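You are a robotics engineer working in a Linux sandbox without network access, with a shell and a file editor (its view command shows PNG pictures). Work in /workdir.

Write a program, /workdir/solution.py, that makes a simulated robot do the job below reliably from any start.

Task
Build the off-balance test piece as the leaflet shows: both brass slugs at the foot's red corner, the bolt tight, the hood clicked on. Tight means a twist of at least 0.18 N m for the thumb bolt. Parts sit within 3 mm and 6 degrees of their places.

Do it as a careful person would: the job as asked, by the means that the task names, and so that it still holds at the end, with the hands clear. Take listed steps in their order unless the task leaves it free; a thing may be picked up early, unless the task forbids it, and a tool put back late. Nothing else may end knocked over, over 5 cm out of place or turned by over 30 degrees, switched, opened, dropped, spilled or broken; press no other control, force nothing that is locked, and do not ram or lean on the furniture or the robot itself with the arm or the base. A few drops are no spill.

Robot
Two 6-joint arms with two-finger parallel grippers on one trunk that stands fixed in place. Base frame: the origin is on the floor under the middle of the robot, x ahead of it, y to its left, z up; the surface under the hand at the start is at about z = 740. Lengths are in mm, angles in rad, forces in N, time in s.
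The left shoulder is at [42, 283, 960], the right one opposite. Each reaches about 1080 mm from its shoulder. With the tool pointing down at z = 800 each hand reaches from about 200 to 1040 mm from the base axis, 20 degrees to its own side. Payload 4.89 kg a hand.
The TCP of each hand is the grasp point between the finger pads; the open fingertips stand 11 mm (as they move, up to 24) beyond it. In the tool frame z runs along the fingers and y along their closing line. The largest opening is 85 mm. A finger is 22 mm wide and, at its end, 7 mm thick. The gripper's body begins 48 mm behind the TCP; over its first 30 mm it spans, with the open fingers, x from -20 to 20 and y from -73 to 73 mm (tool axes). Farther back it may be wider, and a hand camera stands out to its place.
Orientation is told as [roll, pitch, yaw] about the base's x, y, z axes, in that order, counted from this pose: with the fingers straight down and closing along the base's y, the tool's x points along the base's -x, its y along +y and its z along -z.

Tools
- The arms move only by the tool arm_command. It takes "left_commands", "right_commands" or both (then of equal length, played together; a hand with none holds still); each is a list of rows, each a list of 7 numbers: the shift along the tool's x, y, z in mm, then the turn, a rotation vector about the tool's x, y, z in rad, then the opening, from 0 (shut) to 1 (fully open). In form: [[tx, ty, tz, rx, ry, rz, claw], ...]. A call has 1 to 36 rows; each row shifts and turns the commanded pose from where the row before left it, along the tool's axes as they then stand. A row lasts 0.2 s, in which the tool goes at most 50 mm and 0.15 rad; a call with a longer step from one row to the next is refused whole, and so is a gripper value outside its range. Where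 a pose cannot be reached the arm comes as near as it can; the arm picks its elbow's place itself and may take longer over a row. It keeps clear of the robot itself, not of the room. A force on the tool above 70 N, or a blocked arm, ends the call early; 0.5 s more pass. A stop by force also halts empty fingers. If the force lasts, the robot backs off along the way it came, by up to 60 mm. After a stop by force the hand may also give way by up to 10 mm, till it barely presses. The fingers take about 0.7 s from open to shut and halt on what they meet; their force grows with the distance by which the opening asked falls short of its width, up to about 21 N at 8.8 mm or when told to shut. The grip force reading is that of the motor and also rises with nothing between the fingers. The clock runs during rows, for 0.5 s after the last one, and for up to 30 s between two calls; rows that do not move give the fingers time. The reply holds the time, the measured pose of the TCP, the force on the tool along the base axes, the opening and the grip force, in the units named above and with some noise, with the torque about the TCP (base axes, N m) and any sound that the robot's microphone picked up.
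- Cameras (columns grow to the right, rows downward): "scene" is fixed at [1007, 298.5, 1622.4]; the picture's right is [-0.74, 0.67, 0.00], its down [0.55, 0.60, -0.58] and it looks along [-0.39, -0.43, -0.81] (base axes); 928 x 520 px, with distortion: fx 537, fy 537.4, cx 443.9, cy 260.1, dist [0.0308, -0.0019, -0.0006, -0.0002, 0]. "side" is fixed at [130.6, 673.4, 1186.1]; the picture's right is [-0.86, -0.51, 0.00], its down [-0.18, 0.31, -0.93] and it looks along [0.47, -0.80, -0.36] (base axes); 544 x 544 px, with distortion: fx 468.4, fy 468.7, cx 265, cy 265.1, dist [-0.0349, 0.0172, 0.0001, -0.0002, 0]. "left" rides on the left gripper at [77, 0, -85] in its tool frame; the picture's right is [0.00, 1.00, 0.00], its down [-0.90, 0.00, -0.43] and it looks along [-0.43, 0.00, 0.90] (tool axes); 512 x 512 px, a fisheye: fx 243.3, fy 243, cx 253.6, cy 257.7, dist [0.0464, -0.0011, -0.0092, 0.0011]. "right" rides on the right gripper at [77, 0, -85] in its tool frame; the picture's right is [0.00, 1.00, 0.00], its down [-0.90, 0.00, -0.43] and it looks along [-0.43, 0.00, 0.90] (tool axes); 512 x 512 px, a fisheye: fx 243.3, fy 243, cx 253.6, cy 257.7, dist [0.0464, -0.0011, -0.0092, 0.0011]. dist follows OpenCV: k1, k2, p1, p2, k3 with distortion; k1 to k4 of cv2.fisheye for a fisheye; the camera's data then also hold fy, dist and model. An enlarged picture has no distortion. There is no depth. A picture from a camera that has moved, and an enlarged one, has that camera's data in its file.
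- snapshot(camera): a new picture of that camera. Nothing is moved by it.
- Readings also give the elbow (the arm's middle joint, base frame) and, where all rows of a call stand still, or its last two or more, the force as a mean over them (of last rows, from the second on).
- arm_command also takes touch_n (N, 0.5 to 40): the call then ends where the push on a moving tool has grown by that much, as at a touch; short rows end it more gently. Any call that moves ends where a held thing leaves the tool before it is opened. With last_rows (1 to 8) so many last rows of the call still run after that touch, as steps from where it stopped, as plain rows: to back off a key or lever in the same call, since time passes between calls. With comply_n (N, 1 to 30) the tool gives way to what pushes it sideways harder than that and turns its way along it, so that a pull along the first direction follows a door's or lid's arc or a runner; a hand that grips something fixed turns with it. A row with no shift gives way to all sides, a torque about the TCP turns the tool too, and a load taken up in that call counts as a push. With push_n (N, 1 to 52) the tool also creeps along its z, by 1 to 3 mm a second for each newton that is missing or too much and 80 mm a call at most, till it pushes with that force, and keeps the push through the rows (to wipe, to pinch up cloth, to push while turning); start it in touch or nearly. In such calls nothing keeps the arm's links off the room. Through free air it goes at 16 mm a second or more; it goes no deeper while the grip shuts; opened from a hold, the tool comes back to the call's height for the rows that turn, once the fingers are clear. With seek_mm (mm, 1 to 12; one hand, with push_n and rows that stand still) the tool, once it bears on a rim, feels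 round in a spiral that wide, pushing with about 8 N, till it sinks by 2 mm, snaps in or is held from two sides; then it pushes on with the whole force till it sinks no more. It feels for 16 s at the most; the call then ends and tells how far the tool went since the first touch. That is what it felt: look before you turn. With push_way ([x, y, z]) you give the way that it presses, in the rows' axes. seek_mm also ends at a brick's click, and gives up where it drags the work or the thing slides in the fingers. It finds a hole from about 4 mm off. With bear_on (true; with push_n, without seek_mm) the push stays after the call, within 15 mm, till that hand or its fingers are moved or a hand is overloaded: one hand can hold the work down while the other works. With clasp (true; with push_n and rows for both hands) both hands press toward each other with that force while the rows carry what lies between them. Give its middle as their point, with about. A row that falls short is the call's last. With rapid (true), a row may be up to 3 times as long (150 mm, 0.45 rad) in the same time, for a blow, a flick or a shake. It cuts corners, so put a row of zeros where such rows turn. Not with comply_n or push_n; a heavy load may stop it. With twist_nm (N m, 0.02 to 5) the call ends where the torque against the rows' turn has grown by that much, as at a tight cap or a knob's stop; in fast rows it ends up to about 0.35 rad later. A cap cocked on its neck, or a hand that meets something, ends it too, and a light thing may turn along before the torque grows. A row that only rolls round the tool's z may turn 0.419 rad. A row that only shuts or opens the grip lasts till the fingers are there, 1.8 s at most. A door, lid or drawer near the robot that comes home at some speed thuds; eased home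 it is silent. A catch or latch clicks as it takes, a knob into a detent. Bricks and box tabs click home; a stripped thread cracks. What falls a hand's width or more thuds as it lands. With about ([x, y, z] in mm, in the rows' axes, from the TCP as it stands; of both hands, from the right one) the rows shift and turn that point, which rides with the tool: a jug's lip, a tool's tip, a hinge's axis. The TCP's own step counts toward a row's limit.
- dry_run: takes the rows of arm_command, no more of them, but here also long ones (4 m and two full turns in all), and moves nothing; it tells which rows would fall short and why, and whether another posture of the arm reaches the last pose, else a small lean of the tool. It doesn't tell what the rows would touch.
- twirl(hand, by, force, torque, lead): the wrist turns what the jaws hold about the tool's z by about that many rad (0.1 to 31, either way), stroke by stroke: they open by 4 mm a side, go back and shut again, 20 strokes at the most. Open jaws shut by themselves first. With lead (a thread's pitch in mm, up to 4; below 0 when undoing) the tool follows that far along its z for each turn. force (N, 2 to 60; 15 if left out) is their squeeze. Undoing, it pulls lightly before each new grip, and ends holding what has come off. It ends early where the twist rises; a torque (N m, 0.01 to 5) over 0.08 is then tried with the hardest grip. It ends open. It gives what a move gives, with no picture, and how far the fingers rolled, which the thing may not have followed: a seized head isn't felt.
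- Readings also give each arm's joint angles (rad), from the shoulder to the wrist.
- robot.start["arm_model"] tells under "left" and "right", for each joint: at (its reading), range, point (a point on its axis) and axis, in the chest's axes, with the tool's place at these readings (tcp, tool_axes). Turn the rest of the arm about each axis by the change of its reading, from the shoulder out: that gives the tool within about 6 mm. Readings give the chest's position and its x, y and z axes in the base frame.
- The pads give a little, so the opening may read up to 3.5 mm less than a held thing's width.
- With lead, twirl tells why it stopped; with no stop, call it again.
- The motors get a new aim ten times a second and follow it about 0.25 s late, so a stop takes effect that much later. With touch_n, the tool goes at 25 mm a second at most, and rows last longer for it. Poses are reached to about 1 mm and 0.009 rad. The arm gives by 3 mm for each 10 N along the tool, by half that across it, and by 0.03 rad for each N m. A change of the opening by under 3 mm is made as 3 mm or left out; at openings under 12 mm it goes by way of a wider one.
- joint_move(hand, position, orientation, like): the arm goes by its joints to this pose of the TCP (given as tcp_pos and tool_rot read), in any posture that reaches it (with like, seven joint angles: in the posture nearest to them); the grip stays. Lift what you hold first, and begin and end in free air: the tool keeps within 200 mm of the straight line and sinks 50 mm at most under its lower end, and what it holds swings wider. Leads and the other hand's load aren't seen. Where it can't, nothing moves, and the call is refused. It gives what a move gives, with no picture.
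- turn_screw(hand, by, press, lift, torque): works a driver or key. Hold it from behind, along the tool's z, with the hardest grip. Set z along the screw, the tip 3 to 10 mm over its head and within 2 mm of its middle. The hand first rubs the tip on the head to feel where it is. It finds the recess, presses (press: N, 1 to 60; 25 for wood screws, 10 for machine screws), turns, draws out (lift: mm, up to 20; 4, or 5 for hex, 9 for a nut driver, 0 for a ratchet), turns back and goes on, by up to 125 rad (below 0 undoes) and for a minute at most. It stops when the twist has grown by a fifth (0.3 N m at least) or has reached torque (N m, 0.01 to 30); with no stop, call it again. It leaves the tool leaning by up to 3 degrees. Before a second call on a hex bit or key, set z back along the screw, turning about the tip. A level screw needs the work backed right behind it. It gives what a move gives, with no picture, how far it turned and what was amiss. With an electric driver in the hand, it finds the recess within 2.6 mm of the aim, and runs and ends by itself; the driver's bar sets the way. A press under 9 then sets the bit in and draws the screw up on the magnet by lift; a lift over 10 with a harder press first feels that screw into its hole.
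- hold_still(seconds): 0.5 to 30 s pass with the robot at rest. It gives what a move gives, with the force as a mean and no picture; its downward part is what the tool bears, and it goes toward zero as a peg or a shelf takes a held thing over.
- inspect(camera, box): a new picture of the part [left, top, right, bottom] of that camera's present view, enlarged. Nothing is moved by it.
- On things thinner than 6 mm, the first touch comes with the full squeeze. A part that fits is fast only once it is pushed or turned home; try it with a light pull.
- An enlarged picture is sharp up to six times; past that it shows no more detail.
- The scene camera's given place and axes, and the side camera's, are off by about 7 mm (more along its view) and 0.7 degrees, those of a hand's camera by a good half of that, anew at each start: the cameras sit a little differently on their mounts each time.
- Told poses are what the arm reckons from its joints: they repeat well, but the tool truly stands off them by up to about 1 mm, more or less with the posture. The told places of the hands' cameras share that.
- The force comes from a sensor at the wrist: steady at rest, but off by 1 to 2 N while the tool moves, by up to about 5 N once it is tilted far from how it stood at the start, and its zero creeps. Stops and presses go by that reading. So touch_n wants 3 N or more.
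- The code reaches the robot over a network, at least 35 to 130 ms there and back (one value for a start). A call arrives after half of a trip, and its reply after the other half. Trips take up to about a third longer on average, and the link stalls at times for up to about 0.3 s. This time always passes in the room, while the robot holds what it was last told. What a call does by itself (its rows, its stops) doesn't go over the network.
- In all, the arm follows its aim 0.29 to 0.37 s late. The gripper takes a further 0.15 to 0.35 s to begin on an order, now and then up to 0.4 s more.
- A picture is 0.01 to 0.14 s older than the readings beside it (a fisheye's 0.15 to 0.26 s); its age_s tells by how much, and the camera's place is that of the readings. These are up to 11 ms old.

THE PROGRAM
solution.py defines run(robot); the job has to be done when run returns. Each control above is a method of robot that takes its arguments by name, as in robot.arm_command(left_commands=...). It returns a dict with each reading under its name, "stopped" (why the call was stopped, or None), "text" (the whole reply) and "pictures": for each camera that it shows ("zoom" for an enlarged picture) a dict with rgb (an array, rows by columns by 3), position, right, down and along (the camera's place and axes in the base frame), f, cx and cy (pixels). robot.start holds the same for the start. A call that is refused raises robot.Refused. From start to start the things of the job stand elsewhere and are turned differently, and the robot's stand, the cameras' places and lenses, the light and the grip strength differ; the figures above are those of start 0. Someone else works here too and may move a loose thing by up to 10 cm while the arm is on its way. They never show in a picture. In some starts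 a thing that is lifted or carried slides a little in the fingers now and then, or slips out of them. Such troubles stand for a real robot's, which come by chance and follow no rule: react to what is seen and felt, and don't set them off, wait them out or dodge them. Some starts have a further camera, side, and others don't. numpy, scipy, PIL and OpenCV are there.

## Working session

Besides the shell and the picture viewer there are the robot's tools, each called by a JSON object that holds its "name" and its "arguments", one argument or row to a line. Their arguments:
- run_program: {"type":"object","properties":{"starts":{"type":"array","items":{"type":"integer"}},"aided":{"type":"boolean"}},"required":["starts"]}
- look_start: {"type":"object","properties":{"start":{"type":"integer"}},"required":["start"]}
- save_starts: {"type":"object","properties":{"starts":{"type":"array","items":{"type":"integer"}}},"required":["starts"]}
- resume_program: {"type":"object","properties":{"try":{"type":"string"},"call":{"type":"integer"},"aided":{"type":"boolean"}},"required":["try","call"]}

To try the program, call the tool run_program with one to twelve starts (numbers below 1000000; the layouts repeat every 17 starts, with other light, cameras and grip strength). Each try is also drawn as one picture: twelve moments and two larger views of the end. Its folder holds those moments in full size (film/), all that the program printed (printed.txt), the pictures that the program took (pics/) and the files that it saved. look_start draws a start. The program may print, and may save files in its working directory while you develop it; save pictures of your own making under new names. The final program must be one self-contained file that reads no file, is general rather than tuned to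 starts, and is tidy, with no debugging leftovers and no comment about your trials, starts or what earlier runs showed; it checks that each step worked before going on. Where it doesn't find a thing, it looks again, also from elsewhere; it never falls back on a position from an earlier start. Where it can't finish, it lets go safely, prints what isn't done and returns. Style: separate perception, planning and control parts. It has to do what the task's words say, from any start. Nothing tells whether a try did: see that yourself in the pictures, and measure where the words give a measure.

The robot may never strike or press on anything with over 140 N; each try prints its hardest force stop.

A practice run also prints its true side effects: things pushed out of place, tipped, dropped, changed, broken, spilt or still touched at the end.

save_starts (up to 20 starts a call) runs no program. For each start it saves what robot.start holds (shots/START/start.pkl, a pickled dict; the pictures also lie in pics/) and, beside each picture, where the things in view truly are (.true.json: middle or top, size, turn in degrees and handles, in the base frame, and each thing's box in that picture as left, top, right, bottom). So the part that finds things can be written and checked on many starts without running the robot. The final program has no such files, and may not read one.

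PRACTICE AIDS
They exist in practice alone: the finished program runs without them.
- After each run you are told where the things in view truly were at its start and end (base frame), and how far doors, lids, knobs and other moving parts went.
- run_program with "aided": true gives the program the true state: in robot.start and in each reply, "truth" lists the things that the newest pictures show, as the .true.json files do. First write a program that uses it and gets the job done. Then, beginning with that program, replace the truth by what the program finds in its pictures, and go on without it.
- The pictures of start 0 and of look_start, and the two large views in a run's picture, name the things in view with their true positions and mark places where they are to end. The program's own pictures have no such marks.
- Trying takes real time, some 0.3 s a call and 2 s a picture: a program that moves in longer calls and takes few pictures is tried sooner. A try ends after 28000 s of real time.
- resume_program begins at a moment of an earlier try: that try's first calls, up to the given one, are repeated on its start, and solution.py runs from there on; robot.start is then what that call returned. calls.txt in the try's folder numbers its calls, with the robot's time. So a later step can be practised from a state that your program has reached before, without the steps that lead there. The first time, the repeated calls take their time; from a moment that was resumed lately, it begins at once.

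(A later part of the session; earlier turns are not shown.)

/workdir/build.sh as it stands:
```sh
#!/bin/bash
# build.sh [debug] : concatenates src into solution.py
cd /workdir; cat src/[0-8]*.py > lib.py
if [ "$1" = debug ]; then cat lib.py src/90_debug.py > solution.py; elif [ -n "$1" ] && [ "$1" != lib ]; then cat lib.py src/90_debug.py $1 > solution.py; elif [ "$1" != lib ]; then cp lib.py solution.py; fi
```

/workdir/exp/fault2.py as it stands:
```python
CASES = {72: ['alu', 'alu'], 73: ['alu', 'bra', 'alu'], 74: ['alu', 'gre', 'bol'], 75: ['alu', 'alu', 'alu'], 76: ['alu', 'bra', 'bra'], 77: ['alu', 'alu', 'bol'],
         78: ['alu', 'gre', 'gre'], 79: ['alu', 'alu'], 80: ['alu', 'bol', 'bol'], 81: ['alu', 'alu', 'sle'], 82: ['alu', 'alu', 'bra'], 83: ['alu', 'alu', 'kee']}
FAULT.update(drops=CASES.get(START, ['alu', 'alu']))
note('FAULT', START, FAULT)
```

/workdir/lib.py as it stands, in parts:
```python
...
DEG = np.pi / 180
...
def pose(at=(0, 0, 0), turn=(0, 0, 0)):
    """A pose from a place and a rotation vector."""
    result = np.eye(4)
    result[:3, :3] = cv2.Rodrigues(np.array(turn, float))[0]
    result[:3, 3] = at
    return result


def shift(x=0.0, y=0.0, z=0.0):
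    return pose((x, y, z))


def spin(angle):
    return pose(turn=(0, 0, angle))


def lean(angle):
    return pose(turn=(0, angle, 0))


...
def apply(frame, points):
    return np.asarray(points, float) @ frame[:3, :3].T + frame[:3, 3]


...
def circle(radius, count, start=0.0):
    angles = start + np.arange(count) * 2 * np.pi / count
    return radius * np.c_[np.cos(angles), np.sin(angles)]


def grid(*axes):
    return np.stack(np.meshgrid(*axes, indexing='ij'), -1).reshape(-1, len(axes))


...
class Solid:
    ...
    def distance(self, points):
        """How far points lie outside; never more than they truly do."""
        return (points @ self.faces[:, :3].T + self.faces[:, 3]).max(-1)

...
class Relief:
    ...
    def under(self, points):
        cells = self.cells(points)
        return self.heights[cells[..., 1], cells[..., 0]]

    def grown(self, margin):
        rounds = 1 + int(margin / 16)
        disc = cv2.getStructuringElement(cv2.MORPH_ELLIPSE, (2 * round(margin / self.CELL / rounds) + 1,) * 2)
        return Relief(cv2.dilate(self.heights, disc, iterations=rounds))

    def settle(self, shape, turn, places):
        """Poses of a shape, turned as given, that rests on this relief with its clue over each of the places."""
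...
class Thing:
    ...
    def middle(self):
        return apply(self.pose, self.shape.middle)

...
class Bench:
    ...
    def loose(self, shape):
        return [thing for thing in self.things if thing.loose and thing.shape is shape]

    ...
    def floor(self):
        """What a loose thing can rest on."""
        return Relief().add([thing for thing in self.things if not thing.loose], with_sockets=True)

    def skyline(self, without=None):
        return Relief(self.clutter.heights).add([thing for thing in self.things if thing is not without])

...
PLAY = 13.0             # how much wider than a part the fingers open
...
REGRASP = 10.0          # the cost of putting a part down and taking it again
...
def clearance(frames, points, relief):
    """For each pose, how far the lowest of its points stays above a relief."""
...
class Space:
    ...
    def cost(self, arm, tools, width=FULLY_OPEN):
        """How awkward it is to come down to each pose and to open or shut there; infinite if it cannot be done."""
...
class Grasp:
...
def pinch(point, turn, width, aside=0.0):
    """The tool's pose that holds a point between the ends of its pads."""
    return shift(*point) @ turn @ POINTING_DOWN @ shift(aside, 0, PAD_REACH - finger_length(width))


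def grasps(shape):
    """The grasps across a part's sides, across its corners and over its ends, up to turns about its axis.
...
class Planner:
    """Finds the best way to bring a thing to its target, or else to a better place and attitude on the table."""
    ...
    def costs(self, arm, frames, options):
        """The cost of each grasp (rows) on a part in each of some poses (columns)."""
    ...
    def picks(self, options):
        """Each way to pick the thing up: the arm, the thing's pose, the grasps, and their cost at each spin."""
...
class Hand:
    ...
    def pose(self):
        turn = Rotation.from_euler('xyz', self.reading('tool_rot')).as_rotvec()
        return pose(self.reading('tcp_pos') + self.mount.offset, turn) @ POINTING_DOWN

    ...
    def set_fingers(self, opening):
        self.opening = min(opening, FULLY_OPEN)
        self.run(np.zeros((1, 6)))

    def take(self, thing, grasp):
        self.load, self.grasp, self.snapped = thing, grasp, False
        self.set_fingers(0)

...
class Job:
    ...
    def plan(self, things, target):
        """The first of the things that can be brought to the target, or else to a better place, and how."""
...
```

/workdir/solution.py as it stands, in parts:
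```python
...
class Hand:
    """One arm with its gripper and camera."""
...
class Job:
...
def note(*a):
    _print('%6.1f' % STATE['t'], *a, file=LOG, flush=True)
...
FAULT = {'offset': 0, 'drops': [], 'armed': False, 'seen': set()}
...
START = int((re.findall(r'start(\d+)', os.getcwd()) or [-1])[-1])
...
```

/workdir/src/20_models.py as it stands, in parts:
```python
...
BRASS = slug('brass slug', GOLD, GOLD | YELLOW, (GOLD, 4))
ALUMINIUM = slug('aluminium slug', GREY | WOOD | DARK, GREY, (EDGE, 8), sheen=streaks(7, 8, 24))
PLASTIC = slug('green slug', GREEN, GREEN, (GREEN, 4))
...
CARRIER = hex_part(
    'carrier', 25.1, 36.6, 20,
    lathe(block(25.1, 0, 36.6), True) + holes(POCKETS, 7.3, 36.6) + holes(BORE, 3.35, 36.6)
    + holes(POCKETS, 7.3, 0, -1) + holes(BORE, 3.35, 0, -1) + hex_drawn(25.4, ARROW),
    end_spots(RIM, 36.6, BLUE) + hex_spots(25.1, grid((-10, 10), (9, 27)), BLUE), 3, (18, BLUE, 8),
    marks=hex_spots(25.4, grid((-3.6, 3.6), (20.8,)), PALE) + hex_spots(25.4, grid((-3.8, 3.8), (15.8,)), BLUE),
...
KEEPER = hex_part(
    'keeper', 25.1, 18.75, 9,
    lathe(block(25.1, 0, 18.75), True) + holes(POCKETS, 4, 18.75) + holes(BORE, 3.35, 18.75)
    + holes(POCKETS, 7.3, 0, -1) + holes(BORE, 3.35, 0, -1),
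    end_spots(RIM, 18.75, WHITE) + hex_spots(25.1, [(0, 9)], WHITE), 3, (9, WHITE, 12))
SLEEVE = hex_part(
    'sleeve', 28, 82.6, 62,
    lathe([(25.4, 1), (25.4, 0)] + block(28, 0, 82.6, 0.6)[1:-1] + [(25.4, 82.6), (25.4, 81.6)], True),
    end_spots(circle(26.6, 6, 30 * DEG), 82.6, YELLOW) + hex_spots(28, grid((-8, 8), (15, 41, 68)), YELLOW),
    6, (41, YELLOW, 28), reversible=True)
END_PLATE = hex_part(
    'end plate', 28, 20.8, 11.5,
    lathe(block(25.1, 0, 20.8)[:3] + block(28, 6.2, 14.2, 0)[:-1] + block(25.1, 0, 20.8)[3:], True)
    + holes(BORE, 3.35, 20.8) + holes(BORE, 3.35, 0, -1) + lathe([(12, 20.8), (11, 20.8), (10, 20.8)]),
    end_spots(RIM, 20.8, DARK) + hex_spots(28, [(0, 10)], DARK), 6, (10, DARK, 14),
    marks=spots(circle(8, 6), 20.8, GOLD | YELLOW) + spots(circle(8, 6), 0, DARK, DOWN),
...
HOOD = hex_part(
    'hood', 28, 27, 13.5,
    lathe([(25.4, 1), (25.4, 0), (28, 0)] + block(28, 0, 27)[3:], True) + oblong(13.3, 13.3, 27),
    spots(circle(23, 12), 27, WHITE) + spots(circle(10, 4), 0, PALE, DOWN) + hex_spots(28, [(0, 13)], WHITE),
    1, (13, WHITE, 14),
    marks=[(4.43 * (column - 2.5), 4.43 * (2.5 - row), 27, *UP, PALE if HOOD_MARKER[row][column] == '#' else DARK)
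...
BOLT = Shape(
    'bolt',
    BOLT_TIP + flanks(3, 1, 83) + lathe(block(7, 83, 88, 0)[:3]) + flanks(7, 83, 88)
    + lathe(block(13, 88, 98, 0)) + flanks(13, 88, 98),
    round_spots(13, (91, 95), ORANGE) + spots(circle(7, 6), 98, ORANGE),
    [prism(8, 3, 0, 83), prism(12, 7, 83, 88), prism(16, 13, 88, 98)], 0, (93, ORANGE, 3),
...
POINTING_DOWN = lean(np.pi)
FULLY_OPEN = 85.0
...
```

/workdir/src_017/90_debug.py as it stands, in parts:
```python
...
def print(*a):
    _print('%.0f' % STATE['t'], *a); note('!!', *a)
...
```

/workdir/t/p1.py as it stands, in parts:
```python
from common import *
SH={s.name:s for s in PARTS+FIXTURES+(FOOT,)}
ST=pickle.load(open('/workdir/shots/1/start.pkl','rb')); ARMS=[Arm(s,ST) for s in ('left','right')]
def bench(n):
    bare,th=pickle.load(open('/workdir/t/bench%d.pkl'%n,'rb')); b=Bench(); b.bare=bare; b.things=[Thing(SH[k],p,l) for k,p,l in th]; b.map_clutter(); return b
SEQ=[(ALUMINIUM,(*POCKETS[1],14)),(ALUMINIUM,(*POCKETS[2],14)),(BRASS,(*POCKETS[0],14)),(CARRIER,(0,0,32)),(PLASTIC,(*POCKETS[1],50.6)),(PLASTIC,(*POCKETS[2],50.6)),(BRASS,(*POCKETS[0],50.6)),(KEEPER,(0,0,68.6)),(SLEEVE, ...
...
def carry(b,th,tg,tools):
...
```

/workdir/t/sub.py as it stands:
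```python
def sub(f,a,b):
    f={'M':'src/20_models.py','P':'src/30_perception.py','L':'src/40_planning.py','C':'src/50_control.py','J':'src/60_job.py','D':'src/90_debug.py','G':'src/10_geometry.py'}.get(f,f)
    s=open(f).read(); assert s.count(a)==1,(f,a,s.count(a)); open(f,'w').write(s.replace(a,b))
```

View /workdir/pics/m.png

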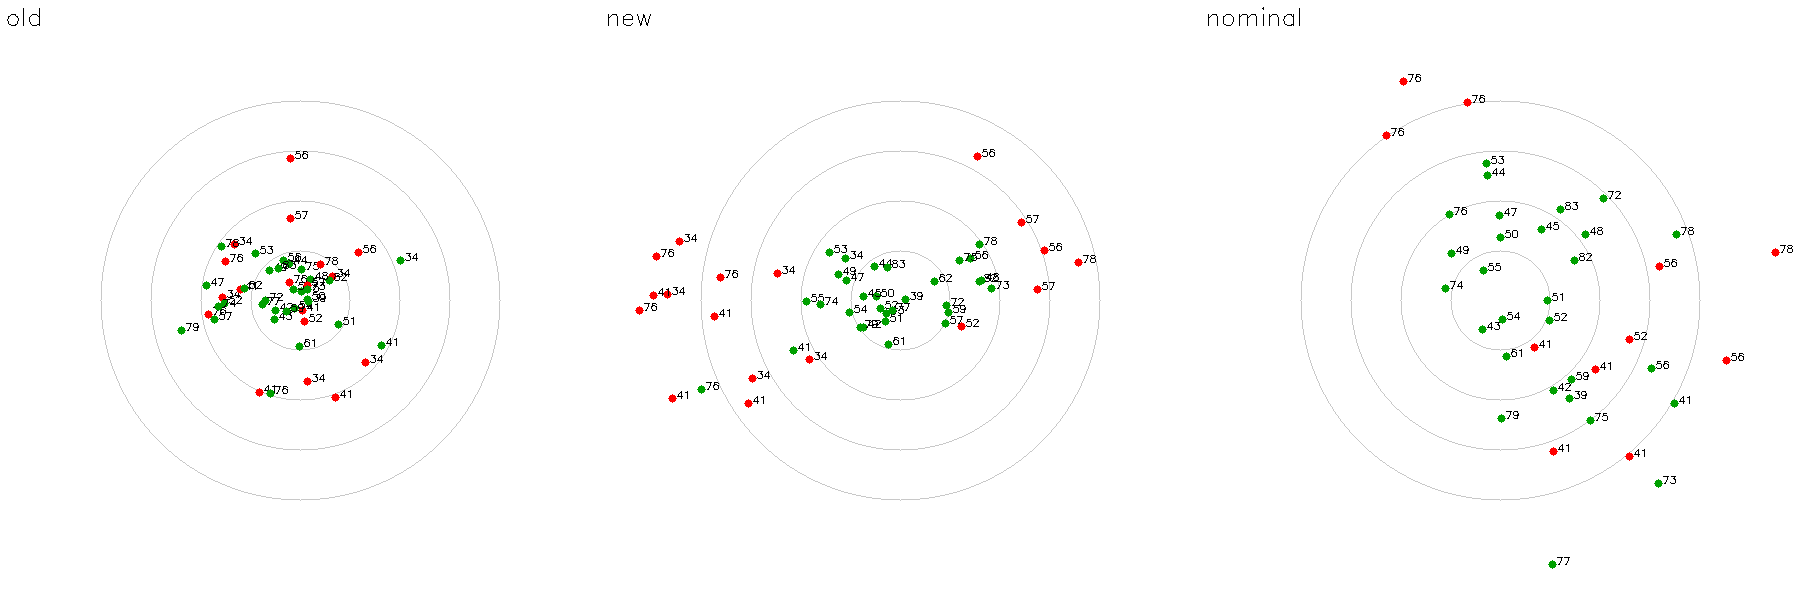

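```bash
cd /workdir && export OMP_NUM_THREADS=1 && sed -i 's/PARTS+FIXTURES+(FOOT,)/PARTS+(NEST,RACK,STAND,FOOT)/' t/p1.py && cat > t/p4.py <<'E'
from p1 import *
import collections
def cases(seed,count):
    rng=np.random.default_rng(seed)
    while count:
        n=rng.integers(18,35); b=bench(n); foot=b.things[1]; k=rng.choice([0,1,2,4,5,6])
        for sh,at in SEQ[:k]:
            th=b.loose(sh)[0]; th.pose=foot.pose@shift(*at); th.loose=False
        sh,at=SEQ[k]; th=b.loose(sh)[0]; turn=spin(rng.uniform(0,7))@lean(90*DEG)
        at0=foot.middle[:2]+rng.uniform(0,1)*(th.middle-foot.middle)[:2]+rng.normal(0,40,2)
        p=b.floor().settle(sh,turn,at0[None])[0]; others=[t for t in b.things if t is not th]; S=[(t,t.solids) for t in others]
        local=np.array([(x,y,z) for x,y in circle(7,12) for z in np.linspace(0,32,9)])
        def touch(p):
            pts=apply(p,local)
            for t,ss in S:
                if norm((t.middle-pts[0])[:2])<130 and min(s.distance(pts).min() for s in ss)<-.1: return t.shape.name
            if b.clutter.under(pts).max()>741: return 'clutter'
        if touch(p) or p[2,3]>760: continue
        way=p[:3,1]*rng.choice([-1,1]); low=p[2,3]; fl=b.floor()
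        for _ in range(300):
            q=pose(way*.5)@p
            if (w:=touch(q)): break
            p=q
            if low>748: p=fl.settle(sh,turn,apply(p,sh.middle)[None,:2])[0]; low=p[2,3]
        if not w or w=='clutter' or p[2,3]>760: continue
        th.pose=p; count-=1
        yield b,th,foot.pose@shift(*at),w
if __name__=='__main__':
    C=collections.Counter()
    for b,th,tg,w in cases(int(sys.argv[1]),int(sys.argv[2])):
        tools={a:shift(450,550*a.outward,1050)@POINTING_DOWN for a in ARMS}; P=Planner(b,th,tools)
        ok=bool(list(P.picks(grasps(th.shape)))); C[w,round(th.middle[2]),ok]+=1
    print(sorted(C.items(),key=str), sum(v for k,v in C.items() if not k[2]))
E
cd t; time (python3 p4.py 0 100 & python3 p4.py 1 100; wait)
```

```text
[(('bolt stand', 747, True), 1), (('bolt', 747, False), 1), (('bolt', 747, True), 3), (('brass slug', 747, True), 6), (('brass slug', 759, True), 1), (('carrier', 747, False), 1), (('carrier', 747, True), 1), (('green slug', 747, True), 5), (('green slug', 753, True), 1), (('green slug', 759, True), 1), (('keeper', 747, False), 1), (('keeper', 747, True), 3), (('nest', 747, False), 12), (('nest', 747, True), 27), (('nest', 750, True), 1), (('nest', 752, True), 2), (('nest', 753, True), 4), (('rack', 747, False), 7), (('rack', 747, True), 12), (('rack', 758, True), 9), (('sleeve', 747, True), 1)] 22
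[(('bolt', 747, True), 1), (('brass slug', 747, True), 4), (('brass slug', 759, True), 1), (('carrier', 747, True), 2), (('end plate', 747, True), 5), (('green slug', 747, False), 1), (('green slug', 747, True), 6), (('green slug', 759, True), 3), (('keeper', 747, True), 3), (('nest', 747, False), 7), (('nest', 747, True), 16), (('nest', 750, True), 3), (('nest', 752, True), 4), (('nest', 753, True), 5), (('rack', 747, False), 9), (('rack', 747, True), 14), (('rack', 756, True), 2), (('rack', 758, True), 14)] 17
real	0m34.770s
user	1m4.472s
sys	0m2.228s
```

```bash
cd /workdir && export OMP_NUM_THREADS=1 && grep -n "PLAY\|\.width" src/*.py | grep -v 90_ | cut -c1-170; PYTHONPATH=$PYTHONPATH:t python3 - <<'E'
from sub import sub
sub('L','''    def cost(self, arm, tools, width=FULLY_OPEN):
        """How awkward it is to come down to each pose and to open or shut there; infinite if it cannot be done."""
''','''    def cost(self, arm, tools, openings=(FULLY_OPEN,)):
        """How awkward it is to come down to each pose and to have these openings there; infinite if it is impossible."""
''')
sub('L','''        openings = (width, min(width + PLAY, FULLY_OPEN))
''','')
sub('L','''    cost: float = 0.0       # 0 for the grasps that are sure enough to build a part in with
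''','''    cost: float = 0.0       # 0 for the grasps that are sure enough to build a part in with
    play: float = PLAY

    @property
    def openings(self):
        """Shut on the part, and clear of it."""
        return self.width, min(self.width + self.play, FULLY_OPEN)
''')
sub('L','''    found = []
    for pitch, aside in grid(''','''    found, over_ends = [], lean(np.pi / 2) @ spin(np.pi / 2)
    for pitch, aside in grid(''')
sub('L','''            turn = spin(pitch * DEG) @ lean(np.pi / 2) @ spin(np.pi / 2)
            found.append(Grasp(pinch(shape.middle, turn, shape.height, aside), shape.height, cost + 4))
''','''            turn = spin(pitch * DEG) @ over_ends
            found.append(Grasp(pinch(shape.middle, turn, shape.height, aside), shape.height, cost + 4))
    for side in (-1, 1) if shape in SLUGS else ():      # with the pads' edges, if it has rolled against something
        found.append(Grasp(pinch((0, 0, shape.height + 3.5), lean(side * np.pi / 2), width), width, 7, PLAY / 2))
        found.append(Grasp(pinch(shape.middle, over_ends, shape.height, 12 * side), shape.height, 8, PLAY / 2))
''')
sub('L','''        for width in {grasp.width for grasp in options}:
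            rows = [k for k, grasp in enumerate(options) if grasp.width == width]
''','''        for openings in {grasp.openings for grasp in options}:
            rows = [k for k, grasp in enumerate(options) if grasp.openings == openings]
''')
sub('L','self.space.cost(arm, tools, width)','self.space.cost(arm, tools, openings)')
sub('L','grasp = Grasp(self.spins[turn] @ usable[row].tool, usable[row].width)','grasp = replace(usable[row], tool=self.spins[turn] @ usable[row].tool)')
sub('M','PARTS = (SLEEVE, CARRIER, HOOD, KEEPER, END_PLATE, BOLT, BRASS, PLASTIC, ALUMINIUM)','SLUGS = (BRASS, PLASTIC, ALUMINIUM)\nPARTS = (SLEEVE, CARRIER, HOOD, KEEPER, END_PLATE, BOLT) + SLUGS')
sub('C','self.set_fingers(self.grasp.width + PLAY)','self.set_fingers(self.grasp.openings[1])')
sub('J','hand.opening = min(transfer.grasp.width + PLAY, FULLY_OPEN)','hand.opening = transfer.grasp.openings[1]')
sub('J','''            width, (thing, transfer) = transfer.grasp.width, self.plan([thing], target)
''','''            thing, transfer = self.plan([thing], target)
''')
sub('J','transfer.grasp.width == width','transfer.grasp.openings[1] == hand.opening')
sub('J','hand.take(thing, Grasp(inv(transfer.start) @ hand.pose, transfer.grasp.width))','hand.take(thing, replace(transfer.grasp, tool=inv(transfer.start) @ hand.pose))')
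E
./build.sh lib; cd t; time (python3 p4.py 0 100 & python3 p4.py 1 100; wait)
```

```text
src/30_perception.py:477:    frame = tool @ shift(z=finger_length(grasp.width) - 6)
src/40_planning.py:9:PLAY = 13.0             # how much wider than a part the fingers open
src/40_planning.py:93:        openings = (width, min(width + PLAY, FULLY_OPEN))
src/40_planning.py:165:        for width in {grasp.width for grasp in options}:
src/40_planning.py:166:            rows = [k for k, grasp in enumerate(options) if grasp.width == width]
src/40_planning.py:193:                grasp = Grasp(self.spins[turn] @ usable[row].tool, usable[row].width)
src/50_control.py:49:        points = hand_points(round(self.width))
src/50_control.py:61:            if self.load and (abs(self.width - self.grasp.width) > 4 or 'left the tool' in str(self.reply['stopped'])):
src/50_control.py:126:        self.set_fingers(self.grasp.width + PLAY)
src/50_control.py:136:        return View(reply['pictures']['zoom'], self.mount, self.width, z)
src/50_control.py:141:        self.opening = self.width
src/60_job.py:174:            hand.opening = min(transfer.grasp.width + PLAY, FULLY_OPEN)
src/60_job.py:177:            width, (thing, transfer) = transfer.grasp.width, self.plan([thing], target)
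src/60_job.py:179:            if (transfer.arm is hand.arm and transfer.grasp.width == width
src/60_job.py:189:        hand.take(thing, Grasp(inv(transfer.start) @ hand.pose, transfer.grasp.width))
src/60_job.py:281:            hand.set_fingers(max(hand.width, hand.grasp.width if hand.grasp else 0) + PLAY)
src/60_job.py:297:            hand.set_fingers(width + PLAY)
src/60_job.py:307:            hand.set_fingers(width + PLAY)
[(('bolt stand', 747, True), 1), (('bolt', 747, True), 4), (('brass slug', 747, True), 6), (('brass slug', 759, True), 1), (('carrier', 747, False), 1), (('carrier', 747, True), 1), (('green slug', 747, True), 5), (('green slug', 753, True), 1), (('green slug', 759, True), 1), (('keeper', 747, True), 4), (('nest', 747, False), 2), (('nest', 747, True), 37), (('nest', 750, True), 1), (('nest', 752, True), 2), (('nest', 753, True), 4), (('rack', 747, True), 19), (('rack', 758, True), 9), (('sleeve', 747, True), 1)] 3
[(('bolt', 747, True), 1), (('brass slug', 747, True), 4), (('brass slug', 759, True), 1), (('carrier', 747, True), 2), (('end plate', 747, True), 5), (('green slug', 747, False), 1), (('green slug', 747, True), 6), (('green slug', 759, True), 3), (('keeper', 747, True), 3), (('nest', 747, True), 23), (('nest', 750, True), 3), (('nest', 752, True), 4), (('nest', 753, True), 5), (('rack', 747, True), 23), (('rack', 756, True), 2), (('rack', 758, True), 14)] 1
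real	0m38.234s
user	1m11.748s
sys	0m1.998s
```

```bash
cd /workdir && export OMP_NUM_THREADS=1 && (cd t; python3 p1.py > o1.txt); PYTHONPATH=$PYTHONPATH:t python3 - <<'E'
from sub import sub
sub('L','''    """The room that a skyline leaves for hand and wrist."""

    def __init__(self, skyline):
        self.tight, self.near, self.roomy, self.wide = (skyline.grown(margin) for margin in (0, 4, 12, 60))
''','''    """The room that a skyline leaves for hand and wrist."""
    PENALTIES = {0: np.inf, 2: REGRASP, 4: 2, 12: 0.4}      # for coming within so many mm of something

    def __init__(self, skyline):
        self.within = {margin: skyline.grown(margin) for margin in self.PENALTIES}
        self.wide = skyline.grown(60)
''')
sub('L','''        for relief, penalty in ((self.tight, np.inf), (self.near, 2), (self.roomy, 0.4)):
            if len(left := np.flatnonzero(np.isfinite(costs))):
                costs[left] += np.where(clearance(tools[left], points, relief) < 0.5, penalty, 0)
''','''        for margin, penalty in self.PENALTIES.items():
            if len(left := np.flatnonzero(np.isfinite(costs))):
                costs[left] += np.where(clearance(tools[left], points, self.within[margin]) < 0.5, penalty, 0)
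''')
sub('L','self.space.tight.heights','self.space.within[0].heights')
sub('L','''"""How awkward it is to come down to each pose and to have these openings there; infinite if it is impossible."""''','''"""How awkward it is to come down to each pose with these openings; infinite if it cannot be done."""''')
E
./build.sh lib; cd t; python3 p1.py > o2.txt; cut -d' ' -f1,3- o1.txt > a; cut -d' ' -f1,3- o2.txt > b; diff a b; cut -d' ' -f2 o1.txt | xargs; cut -d' ' -f2 o2.txt | xargs; rm a b
cat > p5.py <<'E'
from p4 import *
C=collections.Counter()
for b,th,tg,w in cases(int(sys.argv[1]),int(sys.argv[2])):
    tools={a:shift(450,550*a.outward,1050)@POINTING_DOWN for a in ARMS}; t0=time.time(); r=carry(b,th,tg,tools); ok='*' not in r.split('>')[-1] and 'NONE' not in r
    C[r.count('>')+1 if ok else 'FAIL']+=1
    if not ok or r.count('>')>1: print(w,r,'%.1f'%(time.time()-t0))
print(C)
E
(python3 p5.py 2 30 & python3 p5.py 3 30; wait)
```

```text
3.7 1.1 4.4 1.2 1.2 3.9 1.1 3.9 1.2 3.8 3.9 6.6 1.2 1.1 1.2 4.4 3.8
4.3 1.2 5.1 1.3 1.3 4.6 1.3 4.2 1.2 4.1 4.4 7.9 1.2 1.2 1.3 5.2 4.8
nest l*w32 15/0(-72/-36)>l*w14 45/45(32/-41)>l0/0(-20/7) 9.9
nest l*w32 0/0(-71/54)>r*w14 60/30(-48/9)>r0/0(8/-13) 10.3
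keeper r*w14 0/0(38/-32)>r*w14 45/45(-17/-2)>r0/0(-2/-3) 10.4
nest r*w32 15/0(-90/41)>r*w14 45/45(-29/11)>r0/0(10/2) 10.2
nest r*w32 0/0(-61/18)>r*w14 45/45(-49/131)>r0/0(18/-4) 10.2
rack l*w14 0/0(36/-8)>l*w14 45/45(-4/-45)>l0/0(-8/8) 10.5
rack l*w32 0/0(-81/26)>l*w14 45/45(-37/32)>l0/0(11/2) 9.8
nest r*w32 0/0(73/30)>r*w14 45/45(-31/-39)>r0/0(-14/-1) 10.3
rack l*w32 0/0(82/-38)>l*w14 45/45(30/-45)>l0/0(-8/-66) 10.5
nest r*w32 0/0(77/17)>r*w14 45/45(-46/-50)>r0/0(-13/-2) 11.0
rack NONE 3.0
keeper l*w14 0/0(24/39)>l*w14 45/45(21/13)>l0/0(10/-7) 10.3
brass slug r*w14 0/0(-64/29)>r*w14 45/45(15/34)>r0/0(13/-11) 10.3
nest r*w14 0/0(-23/-31)>r*w14 45/45(-17/-2)>r0/0(-2/-3) 10.7
rack l*w32 0/0(-86/-3)>l*w14 45/45(65/106)>l0/0(12/6) 8.0
bolt r*w14 0/0(82/-4)>r*w14 45/45(-2/-4)>r0/0(-4/6) 8.9
end plate l*w32 0/0(11/-7)>l*w14 60/30(46/25)>l0/0(8/8) 8.0
Counter({3: 16, 2: 13, 'FAIL': 1})
rack l*w32 0/0(24/-19)>l*w14 45/45(45/-21)>r0/0(-39/3) 10.7
brass slug l*w32 0/0(21/-27)>l*w14 45/45(37/-32)>l0/0(-12/8) 10.6
end plate r*w14 0/0(64/-4)>r*w14 45/45(-2/-4)>r0/0(-4/74) 10.2
nest r*w32 45/0(50/30)>r*w14 45/45(-35/-1)>r0/0(-1/66) 9.5
brass slug l*w14 0/0(69/-30)>l*w14 45/45(-15/39)>l0/0(14/-5) 10.1
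green slug l*w14 0/0(61/4)>l*w14 45/45(2/6)>l0/0(5/4) 10.8
carrier r*w14 15/15(18/-5)>r*w14 45/45(-3/28)>r0/0(10/75) 9.2
rack l*w32 0/0(-56/17)>l*w14 45/45(-47/-15)>l0/0(2/17) 9.8
rack l*w32 0/0(55/-29)>l*w14 45/45(37/2)>r0/0(-33/73) 10.1
rack l*w32 0/0(15/6)>l*w14 45/45(-61/6)>l0/0(6/-56) 9.4
rack l*w32 0/0(-71/35)>l*w14 45/45(-31/6)>l0/0(5/7) 9.9
nest l*w32 15/0(-85/-36)>l*w14 45/45(32/-42)>l0/0(-21/7) 9.3
green slug l*w14 0/0(-38/64)>l*w14 45/45(42/-106)>l0/0(-25/-62) 9.4
carrier r*w14 15/15(-32/-58)>r*w14 45/45(-42/26)>r0/0(11/-11) 8.0
keeper l*w32 30/0(31/-38)>l*w14 45/45(32/-121)>l0/0(-22/-66) 8.2
nest l*w14 15/0(-1/5)>r*w14 45/45(-25/-13)>r0/0(2/6) 9.8
brass slug l*w32 0/0(-43/-29)>l*w14 45/45(37/2)>l0/0(2/17) 11.4
rack l*w32 0/0(28/17)>l*w14 45/45(-47/-15)>l0/0(2/-64) 9.7
green slug l*w14 0/0(45/75)>l*w14 45/45(54/-126)>l0/0(-14/24) 8.8
nest r*w14 0/0(-75/-5)>r*w14 45/45(-3/28)>r0/0(10/-1) 10.1
nest r*w32 0/0(6/18)>r*w14 45/45(-49/131)>r0/0(18/-4) 9.5
Counter({3: 21, 2: 9})
```

```bash
cd /workdir && python3 - <<'E'
s=open('exp/fault2.py').read()
s=s[:s.index('CASES =')]+'''CASES = {84: ['alu', 'bra'], 85: ['bra', 'gre'], 86: ['gre', 'gre'], 87: ['alu', 'bra', 'bol'], 88: ['gre', 'bra', 'car'], 89: ['gre', 'gre', 'bol'],
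         90: ['alu', 'gre', 'end'], 91: ['bra', 'bra', 'hoo'], 92: ['alu', 'kee', 'bol'], 93: ['gre', 'sle'], 94: ['bra', 'car', 'end'], 95: ['alu', 'gre', 'hoo']}
FAULT.update(drops=CASES.get(START, ['alu', 'alu']), cramp=None)
_picks, _take, _off = Planner.picks, Hand.take, Job.write_off
def picks(p, options):
    if FAULT['cramp'] and p.shape in SLUGS and abs(p.thing.pose[2, 2]) < .3:
        options = [g for g in options if g.cost == FAULT['cramp']]
    return _picks(p, options)
def take(h, t, g):
    if abs(t.pose[2, 2]) < .3: FAULT['cramp'] = None
    return _take(h, t, g)
def off(j, t, l):
    FAULT['cramp'] = None if FAULT['cramp'] or START > 91 else 7 + START % 2
    return _off(j, t, l)
Planner.picks, Hand.take, Job.write_off = picks, take, off
note('FAULT', START, FAULT)
'''
open('exp/fault3.py','w').write(s)
E
./build.sh exp/fault3.py; python3 -c "import ast;ast.parse(open('solution.py').read())"
```

```text
(no output)
```

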